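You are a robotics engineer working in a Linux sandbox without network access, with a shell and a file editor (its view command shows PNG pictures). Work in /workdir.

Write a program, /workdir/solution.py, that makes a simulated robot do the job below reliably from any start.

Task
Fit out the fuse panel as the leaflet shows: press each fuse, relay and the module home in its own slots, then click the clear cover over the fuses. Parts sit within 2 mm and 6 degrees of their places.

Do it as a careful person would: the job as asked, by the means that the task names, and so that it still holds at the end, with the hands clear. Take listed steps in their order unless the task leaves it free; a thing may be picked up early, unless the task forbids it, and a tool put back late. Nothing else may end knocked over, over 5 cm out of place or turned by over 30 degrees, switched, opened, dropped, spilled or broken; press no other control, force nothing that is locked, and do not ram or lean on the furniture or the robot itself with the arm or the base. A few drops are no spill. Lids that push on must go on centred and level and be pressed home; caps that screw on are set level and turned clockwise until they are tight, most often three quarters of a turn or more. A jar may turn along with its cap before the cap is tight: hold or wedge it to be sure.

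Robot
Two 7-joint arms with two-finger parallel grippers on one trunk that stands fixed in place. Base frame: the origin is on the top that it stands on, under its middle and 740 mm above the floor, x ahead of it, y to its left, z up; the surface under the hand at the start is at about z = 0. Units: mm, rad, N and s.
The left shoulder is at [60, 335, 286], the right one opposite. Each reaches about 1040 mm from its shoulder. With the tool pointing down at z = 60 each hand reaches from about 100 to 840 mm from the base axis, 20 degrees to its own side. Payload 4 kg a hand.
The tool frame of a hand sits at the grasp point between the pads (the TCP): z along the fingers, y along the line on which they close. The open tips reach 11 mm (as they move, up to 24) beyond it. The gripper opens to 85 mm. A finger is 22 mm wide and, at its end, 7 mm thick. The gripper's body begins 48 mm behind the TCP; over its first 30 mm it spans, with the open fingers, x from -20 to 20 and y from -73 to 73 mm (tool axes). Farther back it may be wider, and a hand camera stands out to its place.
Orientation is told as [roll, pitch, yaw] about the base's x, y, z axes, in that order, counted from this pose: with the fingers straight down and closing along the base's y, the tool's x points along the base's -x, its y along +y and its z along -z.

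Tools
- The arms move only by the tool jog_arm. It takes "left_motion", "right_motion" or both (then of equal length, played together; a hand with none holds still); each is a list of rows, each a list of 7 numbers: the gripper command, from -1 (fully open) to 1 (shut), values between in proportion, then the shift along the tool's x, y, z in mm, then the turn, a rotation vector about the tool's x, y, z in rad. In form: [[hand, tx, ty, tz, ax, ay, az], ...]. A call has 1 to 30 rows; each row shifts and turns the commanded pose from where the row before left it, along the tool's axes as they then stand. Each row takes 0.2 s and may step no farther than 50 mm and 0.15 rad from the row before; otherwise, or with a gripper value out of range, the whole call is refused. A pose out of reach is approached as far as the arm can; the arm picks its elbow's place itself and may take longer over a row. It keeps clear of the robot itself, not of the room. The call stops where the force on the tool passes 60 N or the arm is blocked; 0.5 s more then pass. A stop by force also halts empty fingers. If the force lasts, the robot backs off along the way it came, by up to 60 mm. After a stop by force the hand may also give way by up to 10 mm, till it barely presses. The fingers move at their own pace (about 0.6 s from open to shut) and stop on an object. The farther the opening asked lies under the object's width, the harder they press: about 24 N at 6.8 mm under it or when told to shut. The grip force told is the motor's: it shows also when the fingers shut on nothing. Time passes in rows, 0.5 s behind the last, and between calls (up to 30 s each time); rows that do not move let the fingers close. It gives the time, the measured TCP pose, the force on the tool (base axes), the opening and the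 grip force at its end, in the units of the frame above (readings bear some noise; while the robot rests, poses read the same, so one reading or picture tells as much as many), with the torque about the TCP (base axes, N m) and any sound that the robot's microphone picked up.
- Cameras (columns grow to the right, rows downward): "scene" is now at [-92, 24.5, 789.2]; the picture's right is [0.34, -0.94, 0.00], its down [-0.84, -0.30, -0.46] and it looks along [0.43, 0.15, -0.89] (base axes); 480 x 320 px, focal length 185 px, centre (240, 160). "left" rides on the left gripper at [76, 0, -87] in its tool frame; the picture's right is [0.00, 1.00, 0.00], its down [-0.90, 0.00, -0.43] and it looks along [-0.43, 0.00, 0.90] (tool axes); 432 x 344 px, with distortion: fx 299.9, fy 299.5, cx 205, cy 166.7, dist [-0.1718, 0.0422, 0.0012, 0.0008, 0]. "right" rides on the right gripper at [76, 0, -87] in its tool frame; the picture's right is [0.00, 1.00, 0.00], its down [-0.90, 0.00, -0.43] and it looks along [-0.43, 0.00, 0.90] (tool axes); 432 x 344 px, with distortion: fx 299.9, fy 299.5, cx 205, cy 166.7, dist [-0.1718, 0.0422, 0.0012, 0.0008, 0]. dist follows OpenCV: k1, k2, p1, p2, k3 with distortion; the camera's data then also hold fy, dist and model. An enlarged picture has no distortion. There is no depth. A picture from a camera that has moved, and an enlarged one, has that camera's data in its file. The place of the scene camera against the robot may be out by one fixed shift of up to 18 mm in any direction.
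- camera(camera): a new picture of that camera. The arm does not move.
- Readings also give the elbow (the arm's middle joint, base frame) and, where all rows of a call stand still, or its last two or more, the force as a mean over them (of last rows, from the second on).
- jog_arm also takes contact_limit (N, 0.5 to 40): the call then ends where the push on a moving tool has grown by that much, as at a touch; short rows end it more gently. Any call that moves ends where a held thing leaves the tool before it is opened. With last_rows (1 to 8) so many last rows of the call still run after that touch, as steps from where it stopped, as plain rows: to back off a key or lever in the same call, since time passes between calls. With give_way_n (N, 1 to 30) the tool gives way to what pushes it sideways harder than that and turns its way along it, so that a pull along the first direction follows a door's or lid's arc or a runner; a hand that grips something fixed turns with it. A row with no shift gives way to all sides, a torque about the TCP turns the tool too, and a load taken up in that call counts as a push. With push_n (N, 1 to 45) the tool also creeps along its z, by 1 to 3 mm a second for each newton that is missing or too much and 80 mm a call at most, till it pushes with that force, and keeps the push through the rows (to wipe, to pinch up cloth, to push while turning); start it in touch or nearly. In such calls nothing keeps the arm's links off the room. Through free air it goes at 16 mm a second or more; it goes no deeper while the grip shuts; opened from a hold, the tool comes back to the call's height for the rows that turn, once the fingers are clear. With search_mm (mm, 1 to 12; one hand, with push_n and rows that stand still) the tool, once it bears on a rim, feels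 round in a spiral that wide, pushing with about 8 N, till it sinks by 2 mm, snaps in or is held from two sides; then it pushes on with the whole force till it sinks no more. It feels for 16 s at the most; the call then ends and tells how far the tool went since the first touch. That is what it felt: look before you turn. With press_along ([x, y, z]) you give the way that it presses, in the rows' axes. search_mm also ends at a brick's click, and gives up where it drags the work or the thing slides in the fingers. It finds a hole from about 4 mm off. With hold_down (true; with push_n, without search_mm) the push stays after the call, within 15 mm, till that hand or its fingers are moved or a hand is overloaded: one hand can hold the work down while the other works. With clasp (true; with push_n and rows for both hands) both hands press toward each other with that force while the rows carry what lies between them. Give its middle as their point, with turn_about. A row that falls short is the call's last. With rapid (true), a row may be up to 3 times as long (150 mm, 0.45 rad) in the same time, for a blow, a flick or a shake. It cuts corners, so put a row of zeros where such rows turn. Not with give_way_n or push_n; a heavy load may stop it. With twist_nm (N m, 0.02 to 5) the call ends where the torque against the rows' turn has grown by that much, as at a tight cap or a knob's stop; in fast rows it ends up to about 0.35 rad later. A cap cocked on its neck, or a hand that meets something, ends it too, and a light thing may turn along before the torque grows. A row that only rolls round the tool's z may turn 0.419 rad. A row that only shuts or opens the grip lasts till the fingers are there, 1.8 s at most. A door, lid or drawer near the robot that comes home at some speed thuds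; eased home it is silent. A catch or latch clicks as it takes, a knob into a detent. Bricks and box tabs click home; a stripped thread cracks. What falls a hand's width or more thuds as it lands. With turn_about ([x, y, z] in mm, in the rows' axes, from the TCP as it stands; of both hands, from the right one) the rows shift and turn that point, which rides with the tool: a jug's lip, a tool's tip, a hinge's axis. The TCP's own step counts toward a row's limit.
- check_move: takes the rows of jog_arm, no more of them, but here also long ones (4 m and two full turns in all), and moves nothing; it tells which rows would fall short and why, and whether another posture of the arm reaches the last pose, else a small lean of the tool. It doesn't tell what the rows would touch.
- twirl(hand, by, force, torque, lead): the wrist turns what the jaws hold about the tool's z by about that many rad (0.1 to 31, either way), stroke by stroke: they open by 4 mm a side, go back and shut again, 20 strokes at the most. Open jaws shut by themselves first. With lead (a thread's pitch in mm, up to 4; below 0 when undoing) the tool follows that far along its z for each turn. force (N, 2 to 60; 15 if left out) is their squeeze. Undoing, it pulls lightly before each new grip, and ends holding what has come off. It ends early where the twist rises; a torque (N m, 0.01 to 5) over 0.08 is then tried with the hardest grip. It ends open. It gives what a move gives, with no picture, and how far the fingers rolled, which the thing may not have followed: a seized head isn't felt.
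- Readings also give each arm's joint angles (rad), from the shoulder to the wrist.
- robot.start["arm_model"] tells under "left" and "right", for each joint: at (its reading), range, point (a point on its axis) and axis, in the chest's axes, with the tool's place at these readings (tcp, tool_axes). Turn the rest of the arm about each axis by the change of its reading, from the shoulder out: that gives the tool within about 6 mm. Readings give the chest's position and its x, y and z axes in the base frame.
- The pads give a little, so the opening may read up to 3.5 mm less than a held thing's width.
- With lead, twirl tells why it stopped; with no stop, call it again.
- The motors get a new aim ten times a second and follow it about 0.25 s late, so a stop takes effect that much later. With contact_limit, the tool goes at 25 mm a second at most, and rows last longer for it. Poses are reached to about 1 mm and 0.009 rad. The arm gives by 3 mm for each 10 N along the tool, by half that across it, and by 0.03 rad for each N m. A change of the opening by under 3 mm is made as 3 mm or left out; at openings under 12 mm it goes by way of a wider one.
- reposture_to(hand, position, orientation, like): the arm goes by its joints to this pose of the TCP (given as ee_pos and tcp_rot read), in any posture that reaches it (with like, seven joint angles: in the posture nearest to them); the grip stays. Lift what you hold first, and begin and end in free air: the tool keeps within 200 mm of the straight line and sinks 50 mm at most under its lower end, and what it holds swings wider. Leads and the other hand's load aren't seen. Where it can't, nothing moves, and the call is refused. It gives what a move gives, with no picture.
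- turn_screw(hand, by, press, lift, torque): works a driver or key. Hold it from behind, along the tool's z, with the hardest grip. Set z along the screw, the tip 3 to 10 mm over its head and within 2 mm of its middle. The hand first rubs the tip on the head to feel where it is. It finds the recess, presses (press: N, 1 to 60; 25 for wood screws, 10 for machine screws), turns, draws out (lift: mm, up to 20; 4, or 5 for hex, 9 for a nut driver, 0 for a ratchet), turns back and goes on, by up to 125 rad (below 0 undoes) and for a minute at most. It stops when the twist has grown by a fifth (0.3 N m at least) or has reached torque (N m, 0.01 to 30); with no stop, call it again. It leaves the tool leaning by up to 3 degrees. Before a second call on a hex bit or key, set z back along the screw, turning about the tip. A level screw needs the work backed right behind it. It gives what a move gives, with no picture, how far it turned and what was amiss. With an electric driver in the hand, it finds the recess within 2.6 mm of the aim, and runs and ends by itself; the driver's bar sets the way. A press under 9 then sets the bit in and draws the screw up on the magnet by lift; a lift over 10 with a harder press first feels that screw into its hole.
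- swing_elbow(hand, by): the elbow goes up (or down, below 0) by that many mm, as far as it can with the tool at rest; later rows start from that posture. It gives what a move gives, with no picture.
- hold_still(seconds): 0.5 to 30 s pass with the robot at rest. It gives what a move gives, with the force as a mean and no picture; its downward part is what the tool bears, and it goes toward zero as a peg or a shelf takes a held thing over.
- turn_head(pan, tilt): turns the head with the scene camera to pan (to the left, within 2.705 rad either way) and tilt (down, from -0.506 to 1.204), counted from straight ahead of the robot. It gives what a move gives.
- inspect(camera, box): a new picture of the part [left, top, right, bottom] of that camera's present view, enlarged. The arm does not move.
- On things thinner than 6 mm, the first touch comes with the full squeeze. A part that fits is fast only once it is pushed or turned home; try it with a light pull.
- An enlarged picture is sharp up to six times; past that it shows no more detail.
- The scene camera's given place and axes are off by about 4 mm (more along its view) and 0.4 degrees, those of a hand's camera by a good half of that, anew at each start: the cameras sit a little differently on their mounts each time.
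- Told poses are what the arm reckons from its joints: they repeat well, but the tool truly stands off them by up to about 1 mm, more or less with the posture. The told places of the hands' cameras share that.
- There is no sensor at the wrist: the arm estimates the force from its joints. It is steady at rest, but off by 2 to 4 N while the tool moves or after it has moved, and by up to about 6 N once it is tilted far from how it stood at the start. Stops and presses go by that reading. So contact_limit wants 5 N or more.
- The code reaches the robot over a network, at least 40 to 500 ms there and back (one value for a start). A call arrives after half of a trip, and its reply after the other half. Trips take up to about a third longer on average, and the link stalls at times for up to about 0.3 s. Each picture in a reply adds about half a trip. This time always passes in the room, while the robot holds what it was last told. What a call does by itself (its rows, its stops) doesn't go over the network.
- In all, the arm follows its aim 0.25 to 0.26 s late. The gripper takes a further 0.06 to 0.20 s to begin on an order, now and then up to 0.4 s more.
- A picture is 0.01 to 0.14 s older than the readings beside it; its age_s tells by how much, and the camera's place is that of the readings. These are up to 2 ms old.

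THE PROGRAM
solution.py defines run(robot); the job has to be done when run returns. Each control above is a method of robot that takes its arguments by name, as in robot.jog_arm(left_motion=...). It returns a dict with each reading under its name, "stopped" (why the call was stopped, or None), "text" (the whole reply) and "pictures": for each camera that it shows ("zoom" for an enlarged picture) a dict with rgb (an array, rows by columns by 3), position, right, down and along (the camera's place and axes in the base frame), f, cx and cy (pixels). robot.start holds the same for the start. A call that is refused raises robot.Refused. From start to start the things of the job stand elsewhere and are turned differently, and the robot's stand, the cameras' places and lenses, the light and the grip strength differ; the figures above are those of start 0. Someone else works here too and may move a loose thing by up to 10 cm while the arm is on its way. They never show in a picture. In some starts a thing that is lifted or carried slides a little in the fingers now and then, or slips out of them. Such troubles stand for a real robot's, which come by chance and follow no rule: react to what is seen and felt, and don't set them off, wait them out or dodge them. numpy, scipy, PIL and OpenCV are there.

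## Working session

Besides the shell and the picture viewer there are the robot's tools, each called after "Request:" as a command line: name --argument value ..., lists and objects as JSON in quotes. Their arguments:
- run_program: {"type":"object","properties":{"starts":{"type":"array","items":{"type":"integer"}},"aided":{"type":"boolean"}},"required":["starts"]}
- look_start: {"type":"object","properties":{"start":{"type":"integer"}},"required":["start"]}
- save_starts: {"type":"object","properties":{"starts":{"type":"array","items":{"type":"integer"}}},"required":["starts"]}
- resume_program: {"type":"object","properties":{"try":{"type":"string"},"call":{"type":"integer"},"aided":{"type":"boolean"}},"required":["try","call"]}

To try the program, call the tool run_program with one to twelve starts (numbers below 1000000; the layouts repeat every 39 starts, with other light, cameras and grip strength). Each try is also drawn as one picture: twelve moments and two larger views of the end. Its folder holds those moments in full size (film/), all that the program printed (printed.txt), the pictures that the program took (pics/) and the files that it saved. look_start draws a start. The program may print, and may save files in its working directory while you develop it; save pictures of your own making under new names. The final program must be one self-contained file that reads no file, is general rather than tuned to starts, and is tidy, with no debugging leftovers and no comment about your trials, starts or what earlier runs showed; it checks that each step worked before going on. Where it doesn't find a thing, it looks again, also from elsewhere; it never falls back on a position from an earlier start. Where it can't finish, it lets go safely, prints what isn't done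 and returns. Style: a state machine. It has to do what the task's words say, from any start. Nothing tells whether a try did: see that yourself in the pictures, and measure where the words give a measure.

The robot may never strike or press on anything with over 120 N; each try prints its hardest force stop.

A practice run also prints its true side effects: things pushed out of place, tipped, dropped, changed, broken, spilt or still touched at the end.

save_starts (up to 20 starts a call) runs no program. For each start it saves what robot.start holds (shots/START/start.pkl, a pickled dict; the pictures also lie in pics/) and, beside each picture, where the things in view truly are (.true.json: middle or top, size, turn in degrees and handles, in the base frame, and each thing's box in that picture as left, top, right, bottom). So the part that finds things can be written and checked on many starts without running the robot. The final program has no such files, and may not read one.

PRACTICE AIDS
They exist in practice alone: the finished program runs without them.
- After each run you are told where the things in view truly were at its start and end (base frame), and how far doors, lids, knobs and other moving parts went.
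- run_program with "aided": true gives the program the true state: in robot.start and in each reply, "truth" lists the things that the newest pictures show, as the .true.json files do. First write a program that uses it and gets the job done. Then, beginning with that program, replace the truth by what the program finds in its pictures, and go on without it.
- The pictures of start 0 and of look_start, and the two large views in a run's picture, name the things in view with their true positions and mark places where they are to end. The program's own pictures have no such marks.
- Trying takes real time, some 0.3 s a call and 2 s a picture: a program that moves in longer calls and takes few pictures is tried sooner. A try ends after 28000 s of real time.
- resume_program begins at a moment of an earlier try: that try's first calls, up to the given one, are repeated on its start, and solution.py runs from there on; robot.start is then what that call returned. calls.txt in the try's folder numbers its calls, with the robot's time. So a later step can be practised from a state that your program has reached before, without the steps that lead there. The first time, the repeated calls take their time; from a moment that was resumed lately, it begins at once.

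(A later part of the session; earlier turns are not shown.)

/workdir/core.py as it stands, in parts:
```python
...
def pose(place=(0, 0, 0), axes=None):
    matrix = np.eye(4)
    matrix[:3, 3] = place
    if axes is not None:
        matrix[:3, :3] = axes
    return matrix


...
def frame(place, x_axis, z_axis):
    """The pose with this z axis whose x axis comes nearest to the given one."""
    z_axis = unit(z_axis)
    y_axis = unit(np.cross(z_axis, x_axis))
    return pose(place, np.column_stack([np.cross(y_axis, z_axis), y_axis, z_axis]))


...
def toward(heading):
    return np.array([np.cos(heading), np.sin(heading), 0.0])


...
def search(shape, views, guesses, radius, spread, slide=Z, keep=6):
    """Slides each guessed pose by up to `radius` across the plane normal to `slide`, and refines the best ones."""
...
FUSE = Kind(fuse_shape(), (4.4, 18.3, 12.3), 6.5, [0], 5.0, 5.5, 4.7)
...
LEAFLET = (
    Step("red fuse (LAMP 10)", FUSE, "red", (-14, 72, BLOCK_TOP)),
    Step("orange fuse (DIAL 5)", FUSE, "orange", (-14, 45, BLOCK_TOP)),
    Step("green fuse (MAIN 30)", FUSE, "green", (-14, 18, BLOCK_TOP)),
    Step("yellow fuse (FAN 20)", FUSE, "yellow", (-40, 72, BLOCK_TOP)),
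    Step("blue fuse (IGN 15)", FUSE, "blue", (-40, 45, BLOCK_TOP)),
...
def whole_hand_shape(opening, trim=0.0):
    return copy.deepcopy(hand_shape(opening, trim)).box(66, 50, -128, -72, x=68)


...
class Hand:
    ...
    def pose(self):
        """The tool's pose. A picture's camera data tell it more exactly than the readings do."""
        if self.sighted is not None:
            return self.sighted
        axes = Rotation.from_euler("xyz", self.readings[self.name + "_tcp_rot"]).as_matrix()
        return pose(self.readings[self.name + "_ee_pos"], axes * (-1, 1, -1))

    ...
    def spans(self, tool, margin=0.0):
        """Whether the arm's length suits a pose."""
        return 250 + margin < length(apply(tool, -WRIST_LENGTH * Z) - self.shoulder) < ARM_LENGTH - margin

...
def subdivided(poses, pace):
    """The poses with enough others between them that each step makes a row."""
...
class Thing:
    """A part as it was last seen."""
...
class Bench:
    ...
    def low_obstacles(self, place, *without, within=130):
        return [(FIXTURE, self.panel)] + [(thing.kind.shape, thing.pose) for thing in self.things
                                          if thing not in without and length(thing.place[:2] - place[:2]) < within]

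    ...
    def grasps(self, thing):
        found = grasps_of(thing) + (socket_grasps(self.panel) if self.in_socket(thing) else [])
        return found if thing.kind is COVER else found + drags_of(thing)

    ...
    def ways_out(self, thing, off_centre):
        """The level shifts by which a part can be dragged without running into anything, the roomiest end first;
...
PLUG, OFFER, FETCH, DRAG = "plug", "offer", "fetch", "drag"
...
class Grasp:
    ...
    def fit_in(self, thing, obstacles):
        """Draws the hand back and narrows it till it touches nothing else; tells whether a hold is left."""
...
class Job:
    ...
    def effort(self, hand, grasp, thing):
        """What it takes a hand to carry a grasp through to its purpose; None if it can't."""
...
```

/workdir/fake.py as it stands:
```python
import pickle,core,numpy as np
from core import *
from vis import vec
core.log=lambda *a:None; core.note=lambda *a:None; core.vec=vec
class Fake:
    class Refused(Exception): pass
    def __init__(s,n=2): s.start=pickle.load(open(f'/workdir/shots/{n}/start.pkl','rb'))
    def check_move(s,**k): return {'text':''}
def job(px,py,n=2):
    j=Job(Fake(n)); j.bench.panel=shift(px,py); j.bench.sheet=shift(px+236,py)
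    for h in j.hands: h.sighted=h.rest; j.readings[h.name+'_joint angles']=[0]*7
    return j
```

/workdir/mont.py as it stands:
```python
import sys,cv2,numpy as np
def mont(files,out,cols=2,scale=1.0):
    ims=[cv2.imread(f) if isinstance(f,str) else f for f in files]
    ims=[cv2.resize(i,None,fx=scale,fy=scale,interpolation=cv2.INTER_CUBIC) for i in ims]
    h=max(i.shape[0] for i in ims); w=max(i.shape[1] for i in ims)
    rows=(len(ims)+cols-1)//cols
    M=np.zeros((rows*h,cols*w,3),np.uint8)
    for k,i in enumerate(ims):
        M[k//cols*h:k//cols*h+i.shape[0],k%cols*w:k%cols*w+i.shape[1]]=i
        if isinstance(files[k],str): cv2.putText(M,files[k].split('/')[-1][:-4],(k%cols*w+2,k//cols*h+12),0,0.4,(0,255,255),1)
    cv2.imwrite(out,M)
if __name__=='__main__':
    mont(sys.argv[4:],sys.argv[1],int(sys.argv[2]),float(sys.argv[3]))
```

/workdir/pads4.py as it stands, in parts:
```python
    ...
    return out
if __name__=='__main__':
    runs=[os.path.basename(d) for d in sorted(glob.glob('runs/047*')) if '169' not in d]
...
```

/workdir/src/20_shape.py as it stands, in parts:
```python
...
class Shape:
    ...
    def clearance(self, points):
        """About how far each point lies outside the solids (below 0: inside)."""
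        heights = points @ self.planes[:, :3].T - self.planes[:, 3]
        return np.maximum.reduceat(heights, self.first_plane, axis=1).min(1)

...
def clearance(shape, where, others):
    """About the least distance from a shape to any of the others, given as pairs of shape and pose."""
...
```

View /workdir/v/a.png

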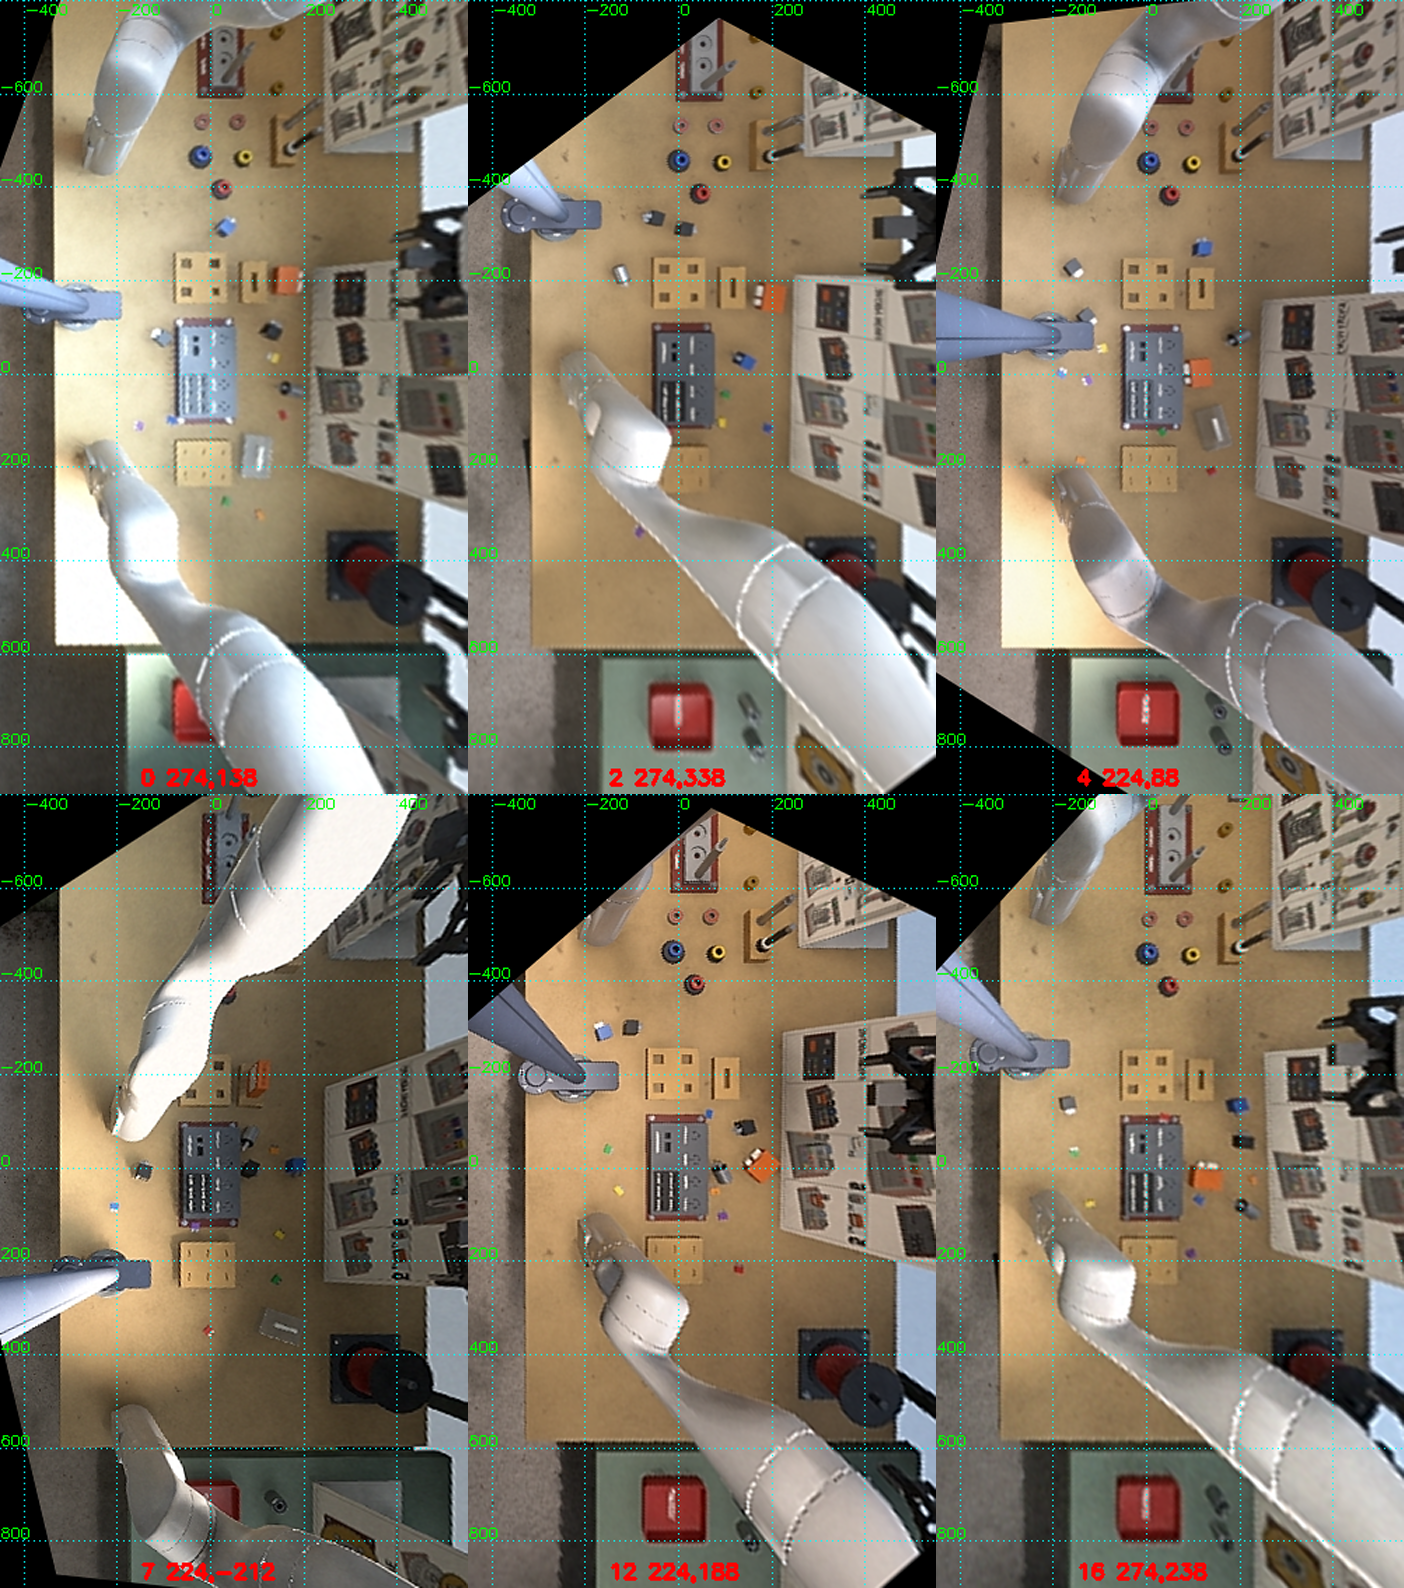

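```bash
cd /workdir; for f in runs/04[0-9]*/log.txt runs/05*/log.txt; do python - $f <<'E'
import sys,re
L=open(sys.argv[1]).read().split('\n'); last=None
for i,l in enumerate(L):
    if '=====' in l: step=l.split('=====')[1].strip()
    if '] grasp ' in l: g=l.split('grasp')[1]
    if re.search(r'\] drag ',l):
        prev=[m for m in L[:i] if 'FOUND' in m and step.split()[0] in m][-1:]
        nxt=[m for m in L[i:] if 'FOUND' in m][:1]
        ng=[m for m in L[i:] if '] grasp ' in m][:1]
        f=lambda m: re.findall(r'p=\S+ (\[.*?\])',m[0])[0] if m else None
        print(sys.argv[1].split('/')[1],step[:12],g[:18],l.split('drag')[1],f(prev),'->',f(nxt),ng and ng[0].split('grasp')[1][:18])
E
done
```

```text
040_start24 orange fuse   right drag 9 0 0.  [15.  0.  0.] [226. 167.  15.] -> [127. 507.   3.]  left fetch 6.27 1
040_start60 orange fuse   left drag 9 0 0.0  [20.  0.  0.] [ 112. -508.   14.] -> [ 328. -221.    3.]  right offer 1 18.
040_start62 blue relay (  right drag 9.5 0   [55.43 22.96  0.  ] [406. 417.   3.] -> [141.  55.  14.]  right offer 1 28.
040_start65 green fuse (  right drag 9.3 0   [31.82 31.82  0.  ] [295. 162.   7.] -> [300. 176.   6.]  right drag 9 0 0.
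040_start65 green fuse (  right drag 9 0 0.  [24.75 24.75  0.  ] [300. 176.   6.] -> [302. 179.   3.]  right drag 9 0 0.
040_start65 green fuse (  right drag 9 0 0.  [23.1   9.57  0.  ] [302. 179.   3.] -> [326. 190.   3.]  right offer 1 18.
040_start65 yellow fuse   right drag 9 0 0.  [41.57 17.22  0.  ] [266. 204.   8.] -> [312. 227.   3.]  right drag 9 0 0.
040_start65 yellow fuse   right drag 9 0 0.  [  9.57 -23.1    0.  ] [312. 227.   3.] -> [322. 205.   3.]  left offer 1 18.3
040_start67 flasher rela  right drag 9.3 0   [40.  0.  0.] [305. 258.  15.] -> [319. 259.  15.]  right drag 9.3 0 
040_start67 flasher rela  right drag 9.3 0   [25.  0.  0.] [319. 259.  15.] -> [332. 260.  15.]  right offer 1 30.
042_start104 green fuse (  right drag 9.3 0   [31.82 31.82  0.  ] [294. 162.   7.] -> [326. 194.   3.]  right offer 1 18.
042_start104 yellow fuse   right drag 9 0 0.  [27.72 11.48  0.  ] [265. 204.   8.] -> [293. 222.   3.]  left offer 1 18.3
042_start104 blue fuse (I  left drag 9 0 0.0  [-32.34  13.39   0.  ] [426.  75.   3.] -> [397.  89.   3.]  left fetch 7.17 1
042_start51 red fuse (LA  left drag 9.3 0 0  [-24.75  24.75   0.  ] [370. 211.   3.] -> [345. 235.   3.]  right fetch 5.37 
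042_start51 red fuse (LA  right drag 9 0 0.  [13.86  5.74  0.  ] [257.  58.   3.] -> [270.  63.   3.]  right drag 9 0 0.
042_start51 red fuse (LA  right drag 9 0 0.  [-15.   0.   0.] [270.  63.   3.] -> [256.  63.   3.]  right drag 9 0 0.
042_start51 red fuse (LA  right drag 9 0 0.  [-80.   0.   0.] [256.  63.   3.] -> [175.  63.   3.]  right drag 9 0 0.
042_start51 red fuse (LA  right drag 9 0 0.  [-50.   0.   0.] [175.  63.   3.] -> [125.  62.   3.]  right fetch 5.37 
042_start51 orange fuse   right drag 9.3 0   [20.  0.  0.] [399. 184.  12.] -> [326. 239.   3.]  right fetch 5.37 
042_start65 green fuse (  right drag 9.3 0   [31.82 31.82  0.  ] [295. 162.   7.] -> [325. 193.   3.]  right offer 1 18.
042_start65 yellow fuse   right drag 9 0 0.  [27.72 11.48  0.  ] [266. 204.   8.] -> [292. 221.   3.]  left offer 1 18.3
043_start117 blue fuse (I  right drag 9.3 0   [-36.96 -15.31   0.  ] [ 315. -166.   15.] -> [202. 243.   5.]  right fetch 7.27 
043_start118 red fuse (LA  right drag 9 0 0.  [36.96 15.31  0.  ] [330.   3.   3.] -> [369.  18.   3.]  right fetch 5.37 
043_start118 blue fuse (I  left drag 9.5 0 0  [-60.   0.   0.] [285. 273.   3.] -> [226. 271.   3.]  right drag 9 0 0.
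043_start118 blue fuse (I  right drag 9 0 0.  [-20.   0.   0.] [226. 271.   3.] -> [212. 275.   3.]  left drag 9.5 0 0
043_start118 blue fuse (I  left drag 9.5 0 0  [13.86 -5.74  0.  ] [212. 275.   3.] -> [225. 267.   3.]  right drag 9 0 0.
043_start118 blue fuse (I  right drag 9 0 0.  [-20.   0.   0.] [225. 267.   3.] -> [207. 271.   3.]  right fetch 6.37 
043_start118 blue fuse (I  right drag 9 0 0.  [13.86 -5.74  0.  ] [207. 271.   3.] -> [223. 269.   3.]  right drag 9 0 0.
043_start118 blue fuse (I  right drag 9 0 0.  [-13.86  -5.74   0.  ] [223. 269.   3.] -> [213. 265.   3.]  right drag 9 0 0.
043_start118 blue fuse (I  right drag 9 0 0.  [15.  0.  0.] [213. 265.   3.] -> [227. 267.   3.]  right drag 9 0 0.
043_start118 blue fuse (I  right drag 9 0 0.  [-20.   0.   0.] [227. 267.   3.] -> [211. 268.   3.]  right drag 9 0 0.
043_start118 blue fuse (I  right drag 9 0 0.  [15.  0.  0.] [211. 268.   3.] -> [225. 271.   3.]  right drag 9 0 0.
043_start118 blue fuse (I  right drag 9 0 0.  [-20.   0.   0.] [225. 271.   3.] -> [207. 272.   3.]  right fetch 6.37 
043_start118 blue fuse (I  right drag 9 0 0.  [ -5.74 -13.86   0.  ] [207. 272.   3.] -> [203. 261.   3.]  right drag 9 0 0.
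043_start118 blue fuse (I  right drag 9 0 0.  [13.86  5.74  0.  ] [203. 261.   3.] -> [218. 270.   3.]  right drag 9 0 0.
043_start118 blue fuse (I  right drag 9 0 0.  [-13.86  -5.74   0.  ] [218. 270.   3.] -> [207. 266.   3.]  right drag 9 0 0.
043_start118 blue fuse (I  right drag 9 0 0.  [15.  0.  0.] [207. 266.   3.] -> [223. 268.   3.]  right drag 9 0 0.
043_start118 blue fuse (I  right drag 9 0 0.  [-15.   0.   0.] [223. 268.   3.] -> [210. 271.   3.]  right drag 9 0 0.
043_start118 blue fuse (I  right drag 9 0 0.  [13.86 -5.74  0.  ] [210. 271.   3.] -> [224. 268.   3.]  right drag 9 0 0.
043_start118 blue fuse (I  right drag 9 0 0.  [-15.   0.   0.] [224. 268.   3.] -> [212. 270.   3.]  right drag 9 0 0.
043_start118 blue fuse (I  right drag 9 0 0.  [13.86 -5.74  0.  ] [212. 270.   3.] -> [224. 265.   3.]  right drag 9 0 0.
043_start118 blue fuse (I  right drag 9 0 0.  [-15.   0.   0.] [224. 265.   3.] -> [212. 266.   3.]  right drag 9 0 0.
043_start118 blue fuse (I  right drag 9 0 0.  [15.  0.  0.] [212. 266.   3.] -> [404. 140.  15.]  left offer 1 18.3
043_start119 red fuse (LA  left drag 9.5 0 0  [-64.67  26.79   0.  ] [250. 454.   6.] -> [242. 462.   3.]  left drag 9.6 0 0
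043_start119 red fuse (LA  left drag 9.6 0 0  [-65.   0.   0.] [242. 462.   3.] -> [177. 463.   3.]  left fetch 7.17 1
043_start121 green fuse (  right drag 9 0 0.  [50.81 21.05  0.  ] [248. 206.   5.] -> [266. 216.   9.]  right fetch 8.69 
043_start121 blue fuse (I  right drag 9.5 0   [24.87 60.05  0.  ] [ 326. -184.   14.] -> [ 56. 142.   3.]  right offer 1 18.
043_start121 black relay   left drag 9.5 0 0  [ 26.79 -64.67   0.  ] None -> [ 109. -108.   14.]  left offer 1 28.0
043_start124 flasher rela  left drag 9.3 0 0  [40.  0.  0.] [ 306. -292.   15.] -> [ 317. -302.   15.]  right fetch 5.6 3
043_start125 green fuse (  right drag 9.5 0   [28.7  69.29  0.  ] [152. 344.   3.] -> [179. 416.   3.]  left fetch 7.17 1
045_start118 blue fuse (I  left drag 9.6 0 0  [ 10.61 -10.61   0.  ] [418.  43.  14.] -> [221. 263.   3.]  right drag 9 0 0.
045_start118 blue fuse (I  right drag 9 0 0.  [150.   0.   0.] [221. 263.   3.] -> [372. 266.   3.]  left drag 9 0 0.0
045_start118 blue fuse (I  left drag 9 0 0.0  [  9.57 -23.1    0.  ] [372. 266.   3.] -> [383. 244.   3.]  left offer 1 18.3
046_start129 orange fuse   right drag 9.3 0   [20.  0.  0.] [307. 238.   3.] -> [394. 254.  12.]  right fetch 5.37 
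046_start129 green fuse (  right drag 9.3 0   [25.  0.  0.] [302. 243.   3.] -> [325. 244.   3.]  left fetch 7.27 1
046_start129 flasher rela  right drag 9 0 0.  [35.  0.  0.] [316. 200.  15.] -> [337. 205.  15.]  right offer 1 30.
046_start130 flasher rela  left drag 9 0 0.0  [-75.   0.   0.] [468. 279.  15.] -> [449. 275.  15.]  left offer 1 30.0
046_start132 green fuse (  left drag 9 0 0.0  [ -9.57 -23.1    0.  ] [386. 216.   3.] -> [377. 194.   3.]  left offer 1 18.3
046_start132 yellow fuse   right drag 9.5 0   [ -0. -50.   0.] [ 68. 236.   3.] -> [ 67. 186.   3.]  right fetch 5.37 
046_start132 yellow fuse   right drag 9.3 0   [-120.    0.    0.] [296. 262.   3.] -> [291. 264.   3.]  right drag 9 0 0.
046_start132 yellow fuse   right drag 9 0 0.  [90.  0.  0.] [291. 264.   3.] -> [383. 264.  12.]  left fetch 5.37 1
046_start133 red fuse (LA  right drag 9 0 0.  [ 28.28 -28.28   0.  ] [302. 129.   7.] -> [312. 119.  11.]  right fetch 8.37 
046_start133 yellow fuse   right drag 9.5 0   [  -0. -110.    0.] [144. 314.   3.] -> [145. 205.   3.]  right fetch 5.37 
046_start134 purple fuse   right drag 9.5 0   [42.43 42.43  0.  ] [147. 363.   3.] -> [186. 405.   3.]  left fetch 7.17 1
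046_start135 flasher rela  left drag 9.5 0 0  [65.  0.  0.] [ 89. -15.  15.] -> [96. -5. 15.]  left drag 9 0 0.0
046_start135 flasher rela  right drag 9.5 0   [55.  0.  0.] [96. -5. 15.] -> [104.  -4.  15.]  left drag 9 0 0.0
046_start135 flasher rela  left drag 9 0 0.0  [50.  0.  0.] [104.  -4.  15.] -> [117.   0.  15.]  right fetch 6.5 3
046_start137 orange fuse   right drag 9.3 0   [  0. 120.   0.] [174. 302.   3.] -> [176. 422.   3.]  left fetch 7.17 1
046_start137 green fuse (  right drag 9.3 0   [15.  0.  0.] [268. 249.   6.] -> [278. 252.   7.]  right drag 9.3 0 
046_start137 green fuse (  right drag 9.3 0   [13.86 -5.74  0.  ] [278. 252.   7.] -> [288. 251.   7.]  right drag 9.3 0 
046_start137 green fuse (  right drag 9.3 0   [73.91 30.61  0.  ] [288. 251.   7.] -> [310. 257.   5.]  right drag 9.3 0 
046_start137 green fuse (  right drag 9.3 0   [46.19 19.13  0.  ] [310. 257.   5.] -> [311. 257.   5.]  right drag 9.3 0 
046_start137 green fuse (  right drag 9.3 0   [13.86  5.74  0.  ] [311. 257.   5.] -> [311. 255.   5.]  right drag 9.3 0 
046_start137 green fuse (  right drag 9.3 0   [50.81 21.05  0.  ] [311. 255.   5.] -> [317. 262.   4.]  right drag 9.3 0 
046_start137 green fuse (  right drag 9.3 0   [46.19 19.13  0.  ] [317. 262.   4.] -> [317. 261.   5.]  right drag 9.3 0 
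046_start137 green fuse (  right drag 9.3 0   [40.  0.  0.] [317. 261.   5.] -> [314. 263.   3.]  right drag 9.5 0 
046_start137 green fuse (  right drag 9.5 0   [45.  0.  0.] [314. 263.   3.] -> [358. 267.   3.]  left offer 1 18.3
046_start138 orange fuse   left drag 9 0 0.0  [20.  0.  0.] [ 113. -509.   14.] -> [ 328. -222.    3.]  right offer 1 18.
046_start140 blue fuse (I  left drag 9.6 0 0  [46.19 19.13  0.  ] [134. 394.   3.] -> [177. 412.   3.]  left fetch 7.17 1
046_start140 blue relay (  right drag 9.5 0   [55.43 22.96  0.  ] [ 426. -162.    3.] -> [141.  54.  14.]  right offer 1 28.
047_start128 purple fuse   left drag 9 0 0.0  [30.  0.  0.] [351. 427.   3.] -> [380. 429.   3.]  left offer 1 18.3
047_start130 yellow fuse   left drag 9 0 0.0  [-21.21  21.21   0.  ] [401. 420.   3.] -> [381. 440.   3.]  left offer 1 18.3
047_start132 yellow fuse   right drag 9.5 0   [ -0. -50.   0.] [ 68. 235.   3.] -> [ 67. 186.   3.]  right fetch 5.37 
047_start132 yellow fuse   right drag 9 0 0.  [-10.61  10.61   0.  ] [244. 205.  32.] -> [240. 219.  32.]  right drag 9 0 0.
047_start132 yellow fuse   right drag 9 0 0.  [-15.   0.   0.] [240. 219.  32.] -> [231. 223.  32.]  right fetch 6.37 
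047_start137 orange fuse   right drag 9.3 0   [  0. 120.   0.] [174. 302.   3.] -> [175. 423.   3.]  left fetch 7.17 1
047_start137 green fuse (  right drag 9.3 0   [15.  0.  0.] [269. 249.   6.] -> [278. 252.   7.]  right drag 9.3 0 
047_start137 green fuse (  right drag 9.3 0   [13.86 -5.74  0.  ] [278. 252.   7.] -> [286. 252.   7.]  right drag 9.3 0 
047_start137 green fuse (  right drag 9.3 0   [32.34 13.39  0.  ] [286. 252.   7.] -> [280. 263.   3.]  right fetch 6.37 
047_start169 blue fuse (I  left drag 9.3 0 0  [-21.21  21.21   0.  ] [403. 420.   3.] -> [383. 441.   3.]  left offer 1 18.3
047_start169 purple fuse   right drag 9.5 0   [-19.13 -46.19   0.  ] [403. 497.   3.] -> [230. 335.  30.]  right drag 9.5 0 
047_start169 purple fuse   right drag 9.5 0   [-11.48 -27.72   0.  ] [230. 335.  30.] -> [229. 335.  30.]  right drag 9.5 0 
047_start169 purple fuse   right drag 9.5 0   [-11.48 -27.72   0.  ] [229. 335.  30.] -> [228. 335.  30.]  right drag 9.3 0 
047_start169 purple fuse   right drag 9.3 0   [-11.48 -27.72   0.  ] [228. 335.  30.] -> [226. 320.  26.]  right fetch 6.37 
047_start169 ignition mod  right drag 9.3 0   [-13.86  -5.74   0.  ] None -> [244. 281.  49.]  right drag 9.3 0 
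047_start169 ignition mod  right drag 9.3 0   [-13.86  -5.74   0.  ] None -> [244. 280.  48.]  right fetch 9.08 
047_start169 ignition mod  right drag 9.3 0   [-24.87  60.05   0.  ] None -> [248. 281.  43.]  right drag 9.3 0 
047_start169 ignition mod  right drag 9.3 0   [ -5.74 -13.86   0.  ] None -> [248. 281.  41.]  right drag 9.5 0 
047_start169 ignition mod  right drag 9.5 0   [13.86 -5.74  0.  ] None -> [248. 282.  40.]  right drag 9.5 0 
047_start169 ignition mod  right drag 9.5 0   [-18.48  -7.65   0.  ] None -> [247. 281.  42.]  right drag 9.3 0 
047_start169 ignition mod  right drag 9.3 0   [-10.61 -10.61   0.  ] None -> [247. 281.  41.]  right drag 9 0 0.
047_start169 ignition mod  right drag 9 0 0.  [ -0. -15.   0.] None -> [248. 281.  41.]  right drag 9 0 0.
047_start169 ignition mod  right drag 9 0 0.  [ -5.74 -13.86   0.  ] None -> [248. 280.  42.]  right drag 9 0 0.
047_start169 ignition mod  right drag 9 0 0.  [ -5.74 -13.86   0.  ] None -> [248. 281.  41.]  right drag 9 0 0.
047_start169 ignition mod  right drag 9 0 0.  [-18.48  -7.65   0.  ] None -> [247. 281.  42.]  right drag 9 0 0.
047_start169 ignition mod  right drag 9 0 0.  [-18.48  -7.65   0.  ] None -> [247. 281.  42.]  right drag 9 0 0.
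047_start169 ignition mod  right drag 9 0 0.  [ 10.61 -10.61   0.  ] None -> [248. 280.  40.]  right drag 9 0 0.
047_start169 ignition mod  right drag 9.5 0   [13.86 -5.74  0.  ] None -> [248. 282.  40.]  right drag 9 0 0.
047_start169 ignition mod  right drag 9 0 0.  [  5.74 -13.86   0.  ] None -> [248. 281.  40.]  right drag 9 0 0.
047_start169 ignition mod  right drag 9 0 0.  [-18.48  -7.65   0.  ] None -> [247. 280.  42.]  right drag 9 0 0.
047_start169 ignition mod  right drag 9 0 0.  [-18.48  -7.65   0.  ] None -> [478. 257.  15.]  left offer 1.6 30
047_start169 flasher rela  left drag 9 0 0.0  [-83.15  34.44   0.  ] [478. 257.  15.] -> [458. 266.  15.]  left offer 1 30.0
048_start156 blue fuse (I  right drag 9.3 0   [-36.96 -15.31   0.  ] [ 315. -166.   15.] -> [202. 243.   4.]  right fetch 7.27 
048_start156 blue fuse (I  right drag 9 0 0.  [-32.34 -13.39   0.  ] [202. 243.   4.] -> [166. 233.   3.]  right fetch 5.37 
048_start157 red fuse (LA  left drag 9.3 0 0  [-5.74 13.86  0.  ] [386.  67.   3.] -> [381.  79.   3.]  right fetch 7.17 
048_start158 red fuse (LA  left drag 9.5 0 0  [-64.67  26.79   0.  ] [249. 455.   6.] -> [242. 462.   6.]  left drag 9.5 0 0
048_start158 red fuse (LA  left drag 9.5 0 0  [-65.   0.   0.] [242. 462.   6.] -> [241. 461.   3.]  left drag 9.6 0 0
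048_start158 red fuse (LA  left drag 9.6 0 0  [140.   0.   0.] [241. 461.   3.] -> [246. 462.   5.]  left drag 9.6 0 0
048_start158 red fuse (LA  left drag 9.6 0 0  [140.   0.   0.] [246. 462.   5.] -> [249. 462.   5.]  left drag 9.5 0 0
048_start158 red fuse (LA  left drag 9.5 0 0  [-75.   0.   0.] [249. 462.   5.] -> [251. 470.   3.]  left drag 9.5 0 0
048_start158 red fuse (LA  left drag 9.3 0 0  [-75.   0.   0.] [251. 470.   3.] -> [177. 470.   3.]  left fetch 7.17 1
048_start160 green fuse (  right drag 9 0 0.  [60.05 24.87  0.  ] [247. 206.   6.] -> [268. 216.   9.]  right fetch 8.69 
048_start160 blue fuse (I  right drag 9.5 0   [24.87 60.05  0.  ] [ 325. -185.   14.] -> [ 53. 142.   3.]  right offer 1 18.
048_start160 black relay   left drag 9.5 0 0  [ 26.79 -64.67   0.  ] None -> [ 107. -108.   14.]  left offer 1 28.0
048_start161 green fuse (  left drag 9 0 0.0  [ 0. 60.  0.] [480. 240.   3.] -> [479. 299.   3.]  left offer 1 18.3
048_start163 flasher rela  left drag 9.3 0 0  [35.  0.  0.] [ 306. -292.   15.] -> [ 317. -298.   15.]  right fetch 5.6 3
048_start177 orange fuse   left drag 9 0 0.0  [18.48  7.65  0.  ] [ 111. -507.   14.] -> [ 327. -212.    3.]  right offer 1 18.
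050_start157 yellow fuse   right drag 9.5 0   [30.  0.  0.] [337. 304.   3.] -> [435. 245.  14.]  left offer 1 18.3
053_start107 red fuse (LA  right drag 9.3 0   [-32.34 -13.39   0.  ] [257. 321.   5.] -> [254. 315.   5.]  right drag 9.3 0 
053_start107 red fuse (LA  right drag 9.3 0   [-75.   0.   0.] [254. 315.   5.] -> [247. 315.   5.]  right drag 9.3 0 
053_start107 red fuse (LA  right drag 9.3 0   [-55.   0.   0.] [247. 315.   5.] -> [197. 313.   3.]  right fetch 5.37 
053_start202 purple fuse   left drag 9 0 0.0  [15.  0.  0.] [ 194. -100.    6.] -> [204. -91.   5.]  right fetch 5.37 
053_start202 flasher rela  left drag 9.3 0 0  [35.  0.  0.] [ 306. -290.   15.] -> [ 317. -298.   15.]  right fetch 5.6 3
053_start68 red fuse (LA  right drag 9.5 0   [-69.29 -28.7    0.  ] [256. 318.   5.] -> [254. 312.   3.]  right drag 9.3 0 
053_start68 red fuse (LA  right drag 9.3 0   [-23.1   -9.57   0.  ] [254. 312.   3.] -> [233. 305.   3.]  right drag 9.3 0 
053_start68 red fuse (LA  right drag 9.3 0   [-50.   0.   0.] [233. 305.   3.] -> [186. 306.   3.]  right fetch 5.37 
053_start70 orange fuse   right drag 9 0 0.  [55.43 22.96  0.  ] [ 258. -228.   14.] -> [281. 218.   9.]  right fetch 8.69 
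053_start73 green fuse (  left drag 9.5 0 0  [ 5.74 13.86  0.  ] [204. 434.   7.] -> [204. 435.   7.]  left drag 9.5 0 0
053_start73 green fuse (  left drag 9.5 0 0  [ 0. 15.  0.] [204. 435.   7.] -> [204. 435.   7.]  left drag 9.5 0 0
053_start73 green fuse (  left drag 9.5 0 0  [ -0. -15.   0.] [204. 435.   7.] -> [204. 435.   7.]  left drag 9.5 0 0
053_start73 green fuse (  left drag 9.5 0 0  [ 0. 30.  0.] [204. 435.   7.] -> [204. 435.   7.]  left drag 9.5 0 0
053_start73 green fuse (  left drag 9.6 0 0  [-42.1  101.63   0.  ] [204. 435.   7.] -> [204. 435.   7.]  left drag 9.6 0 0
053_start73 green fuse (  left drag 9.6 0 0  [-34.44  83.15   0.  ] [204. 435.   7.] -> [201. 467.   5.]  left drag 9.5 0 0
053_start73 green fuse (  left drag 9.3 0 0  [-31.82  31.82   0.  ] [202. 466.   5.] -> [198. 464.   3.]  left drag 9.5 0 0
053_start73 green fuse (  left drag 9.5 0 0  [-28.28  28.28   0.  ] [198. 464.   3.] -> [169. 490.   3.]  left fetch 6.27 1
053_start73 purple fuse   left drag 9.3 0 0  [-27.72  11.48   0.  ] [202. 546.   5.] -> [199. 548.   3.]  left drag 9.5 0 0
053_start73 purple fuse   left drag 9.5 0 0  [-23.1    9.57   0.  ] [199. 548.   3.] -> [178. 558.   3.]  left offer 1 18.3
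053_start74 red fuse (LA  left drag 9 0 0.0  [-46.19 -19.13   0.  ] [180. -26.   7.] -> [138. -55.   3.]  left offer 1 18.3
053_start76 orange fuse   right drag 9.5 0   [ 35.36 -35.36   0.  ] [473. 136.  13.] -> [169. 241.   3.]  right offer 1 18.
053_start77 blue fuse (I  right drag 9.6 0   [-23.1    9.57   0.  ] [413. 338.  14.] -> [172. 424.   3.]  left fetch 7.17 1
054_start185 red fuse (LA  right drag 9.3 0   [-36.96 -15.31   0.  ] [256. 319.   5.] -> [252. 312.   3.]  right drag 9.3 0 
054_start185 red fuse (LA  right drag 9.3 0   [-18.48  -7.65   0.  ] [252. 312.   3.] -> [235. 305.   3.]  right drag 9.3 0 
054_start185 red fuse (LA  right drag 9.3 0   [-45.   0.   0.] [235. 305.   3.] -> [193. 306.   3.]  right fetch 5.37 
054_start190 green fuse (  left drag 9.6 0 0  [-34.44  83.15   0.  ] [203. 433.   7.] -> [172. 516.   3.]  left fetch 6.27 1
054_start190 purple fuse   left drag 9.3 0 0  [-27.72  11.48   0.  ] [202. 545.   5.] -> [198. 546.   3.]  left drag 9.5 0 0
054_start190 purple fuse   left drag 9.5 0 0  [-23.1    9.57   0.  ] [198. 546.   3.] -> [176. 556.   3.]  left offer 1 18.3
054_start194 blue fuse (I  right drag 9.6 0   [-23.1    9.57   0.  ] [413. 339.  15.] -> [173. 424.   3.]  left fetch 7.17 1
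054_start197 red fuse (LA  left drag 9.5 0 0  [-64.67  26.79   0.  ] [248. 454.   6.] -> [244. 460.   5.]  left drag 9.5 0 0
054_start197 red fuse (LA  left drag 9.5 0 0  [-70.   0.   0.] [244. 460.   5.] -> [242. 461.   6.]  left drag 9.6 0 0
054_start197 red fuse (LA  left drag 9.6 0 0  [-70.   0.   0.] [242. 461.   6.] -> [241. 462.   3.]  left drag 9.5 0 0
054_start197 red fuse (LA  left drag 9.5 0 0  [-65.   0.   0.] [241. 462.   3.] -> [177. 461.   3.]  left fetch 7.17 1
054_start199 red fuse (LA  right drag 9 0 0.  [35.  0.  0.] [338. 119.   3.] -> [372. 122.   3.]  left offer 1 18.3
054_start199 green fuse (  right drag 9 0 0.  [50.81 21.05  0.  ] [247. 206.   6.] -> [291. 222.   3.]  right offer 1 18.
054_start199 blue fuse (I  right drag 9.5 0   [24.87 60.05  0.  ] [ 326. -184.   14.] -> [ 55. 142.   3.]  right offer 1 18.
054_start199 black relay   left drag 9.5 0 0  [ 26.79 -64.67   0.  ] None -> [ 108. -109.   14.]  left offer 1 28.0
054_start207 orange fuse   right drag 9.3 0   [27.72 11.48  0.  ] [309. 237.   3.] -> [333. 251.   3.]  left offer 1 18.3
054_start209 green fuse (  left drag 10 0 0.  [-13.39  32.34   0.  ] [425. 165.   3.] -> [411. 197.   3.]  left offer 1 18.3
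054_start211 red fuse (LA  right drag 9 0 0.  [ 35.36 -35.36   0.  ] [302. 126.   7.] -> [316. 121.   9.]  right fetch 8.37 
054_start211 yellow fuse   right drag 9.5 0   [  -0. -100.    0.] [144. 313.   3.] -> [144. 219.   3.]  right fetch 5.37 
054_start73 green fuse (  left drag 9.6 0 0  [-34.44  83.15   0.  ] [204. 435.   7.] -> [194. 454.   3.]  left drag 9.5 0 0
054_start73 green fuse (  left drag 9.5 0 0  [-22.96  55.43   0.  ] [194. 454.   3.] -> [172. 507.   3.]  left fetch 6.27 1
054_start73 purple fuse   left drag 9.3 0 0  [-27.72  11.48   0.  ] [202. 546.   5.] -> [200. 545.   4.]  left drag 9.5 0 0
054_start73 purple fuse   left drag 9.5 0 0  [-23.1    9.57   0.  ] [200. 545.   4.] -> [177. 555.   3.]  left offer 1 18.3
```

```bash
cd /workdir && cat > t_drag.py <<'E'
import time,sys
from fake import *
from vis import load
np.set_printoptions(precision=1,suppress=True,linewidth=200)
def lying(x,y,heading):
    # blades toward heading
    P=frame((0,0,0),Z,-toward(heading)); P[:3,3]=np.array([x,y,2.7])-P[:3,:3]@FUSE.centre
    return Thing(FUSE,'orange',P)
if __name__=='__main__':
  for x,y,h in((109,233,.3),(37,243,.25),(-29,213,.2),(-44,220,.2)):
    j=job(274,138); j.step=LEAFLET[1]; t=lying(x,y,h); j.bench.loose=[t]
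    t0=time.time(); w=j.bench.ways_out(t,np.zeros(3)); print((x,y),'ways',len(w),round(time.time()-t0,2),w[:3])
    opts=[(j.effort(hd,g,t),hd,g) for g in j.bench.grasps(t) for hd in j.hands]
    opts=sorted([o for o in opts if o[0] is not None],key=lambda o:o[0]); n=0
    for c,hd,g in opts:
        if not g.fit_in(t,j.bench.obstacles(t.place,t)): continue
        out=''
        if g.purpose==DRAG:
            obstacles=j.bench.tall_obstacles+j.bench.low_obstacles(t.place,t,within=300)
            for k,way in enumerate(j.bench.ways_out(t,g.off_centre)):
                tools=subdivided([g.tool,pose(way)@g.tool],5)
                if hd.spans(tools[-1]) and all(clearance(whole_hand_shape(0),on,obstacles)>.8 for on in tools): out=(k,way); break
        print('   ',round(c,2),hd.name,g.purpose,g.tool[:3,2].round(2),g.off_centre,out, round(clearance(whole_hand_shape(0),g.tool,j.bench.furniture)))
        n+=1
        if n>11: break
E
python t_drag.py
```

```text
(109, 233) ways 286 0.17 [array([ 15.3, -37. ,   0. ]), array([ 28.3, -28.3,   0. ]), array([ -0., -40.,   0.])]
    7.74 right fetch [-0.5 -0.2 -0.8] [0. 0. 0.]  7
    9.17 right drag [ 0.  0. -1.] [0. 0. 0.] (0, array([ 15.3, -37. ,   0. ])) 7
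    9.17 right drag [ 0.  0. -1.] [0. 0. 0.] (0, array([ 15.3, -37. ,   0. ])) 19
    9.17 right drag [ 0.  0. -1.] [0. 0. 0.] (0, array([ 15.3, -37. ,   0. ])) 4
    9.31 right drag [ 0.1  0.3 -1. ] [0.  0.  2.2] (0, array([ 15.3, -37. ,   0. ])) 11
    9.5 right drag [-0.2  0.4 -0.9] [0.  0.  2.2] (0, array([ 15.3, -37. ,   0. ])) 33
    9.51 right drag [-0.3  0.  -1. ] [0.  0.  2.2] (0, array([ 15.3, -37. ,   0. ])) 5
    9.52 right drag [ 0.2  0.4 -0.9] [0.  0.  2.2] (6, array([ 41.6, -17.2,   0. ])) 7
    9.54 right drag [ 0.   0.5 -0.9] [0.  0.  2.2] (0, array([ 15.3, -37. ,   0. ])) 18
    9.54 right fetch [-0.5 -0.1 -0.8] [0. 0. 0.]  5
    9.55 right drag [-0.4  0.2 -0.9] [0.  0.  2.2] (0, array([ 15.3, -37. ,   0. ])) 27
    9.61 right drag [ 0.5  0.3 -0.8] [0.  0.  2.2] (0, array([ 15.3, -37. ,   0. ])) 3
(37, 243) ways 286 0.17 [array([-23. , -55.4,   0. ]), array([ -0., -60.,   0.]), array([-21. , -50.8,   0. ])]
    7.32 right fetch [ 0.6  0.1 -0.8] [0. 0. 0.]  8
    9.17 right fetch [ 0.5  0.1 -0.8] [0. 0. 0.]  9
    9.5 right drag [ 0.2  0.4 -0.9] [0.  0.  2.2] (3, array([-46., -46.,   0.])) 4
    9.51 right drag [-0.2  0.4 -0.9] [0.  0.  2.2] (0, array([-23. , -55.4,   0. ])) 11
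    9.55 right drag [ 0.4  0.2 -0.9] [0.  0.  2.2] (0, array([-23. , -55.4,   0. ])) 12
    9.62 right drag [-0.5  0.3 -0.8] [0.  0.  2.2] (0, array([-23. , -55.4,   0. ])) 1
    9.63 right drag [-0.3  0.5 -0.8] [0.  0.  2.2] (0, array([-23. , -55.4,   0. ])) 2
    9.64 right drag [ 0.5  0.3 -0.8] [0.  0.  2.2] (0, array([-23. , -55.4,   0. ])) 3
    9.95 right fetch [ 0.7  0.2 -0.7] [0. 0. 0.]  13
    10.17 right drag [ 0.  0. -1.] [ 0. -0.  0.] (0, array([-23. , -55.4,   0. ])) 6
    10.17 right fetch [ 0.5  0.1 -0.8] [0. 0. 0.]  5
    10.17 right drag [ 0.  0. -1.] [-0. -0.  0.] (0, array([-23. , -55.4,   0. ])) 6
(-29, 213) ways 337 0.21 [array([-13.9,   5.7,   0. ]), array([-15.,   0.,   0.]), array([-13.9,  -5.7,   0. ])]
    1.12 right offer [ 0.  0. -1.] [0. 0. 0.]  23
    5.49 right fetch [ 0.  0. -1.] [0. 0. 0.]  31
    5.49 right fetch [ 0.  0. -1.] [0. 0. 0.]  26
    6.4 right fetch [ 0.3  0.1 -1. ] [0. 0. 0.]  46
    6.4 right fetch [ 0.3  0.1 -1. ] [0. 0. 0.]  27
    6.42 right fetch [-0.3 -0.1 -1. ] [0. 0. 0.]  7
    6.42 right fetch [-0.3 -0.1 -1. ] [0. 0. 0.]  7
    6.49 right fetch [ 0.  0. -1.] [0. 0. 0.]  32
    6.49 right fetch [ 0.  0. -1.] [0. 0. 0.]  26
    6.49 right fetch [ 0.  0. -1.] [0. 0. 0.]  25
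    6.49 right fetch [ 0.  0. -1.] [0. 0. 0.]  25
    7.29 right fetch [ 0.  0. -1.] [0. 0. 0.]  37
(-44, 220) ways 340 0.21 [array([-10.6,  10.6,   0. ]), array([-13.9,   5.7,   0. ]), array([-15.,   0.,   0.])]
    1.15 right offer [ 0.  0. -1.] [0. 0. 0.]  16
    5.52 right fetch [ 0.  0. -1.] [0. 0. 0.]  35
    5.52 right fetch [ 0.  0. -1.] [0. 0. 0.]  17
    6.43 right fetch [ 0.3  0.1 -1. ] [0. 0. 0.]  55
    6.43 right fetch [ 0.3  0.1 -1. ] [0. 0. 0.]  25
    6.52 right fetch [ 0.  0. -1.] [0. 0. 0.]  41
    6.52 right fetch [ 0.  0. -1.] [0. 0. 0.]  20
    6.52 right fetch [ 0.  0. -1.] [0. 0. 0.]  32
    6.52 right fetch [ 0.  0. -1.] [0. 0. 0.]  17
    7.32 right fetch [ 0.  0. -1.] [0. 0. 0.]  45
    7.32 right fetch [ 0.  0. -1.] [0. 0. 0.]  20
    7.32 right fetch [ 0.  0. -1.] [0. 0. 0.]  28
```

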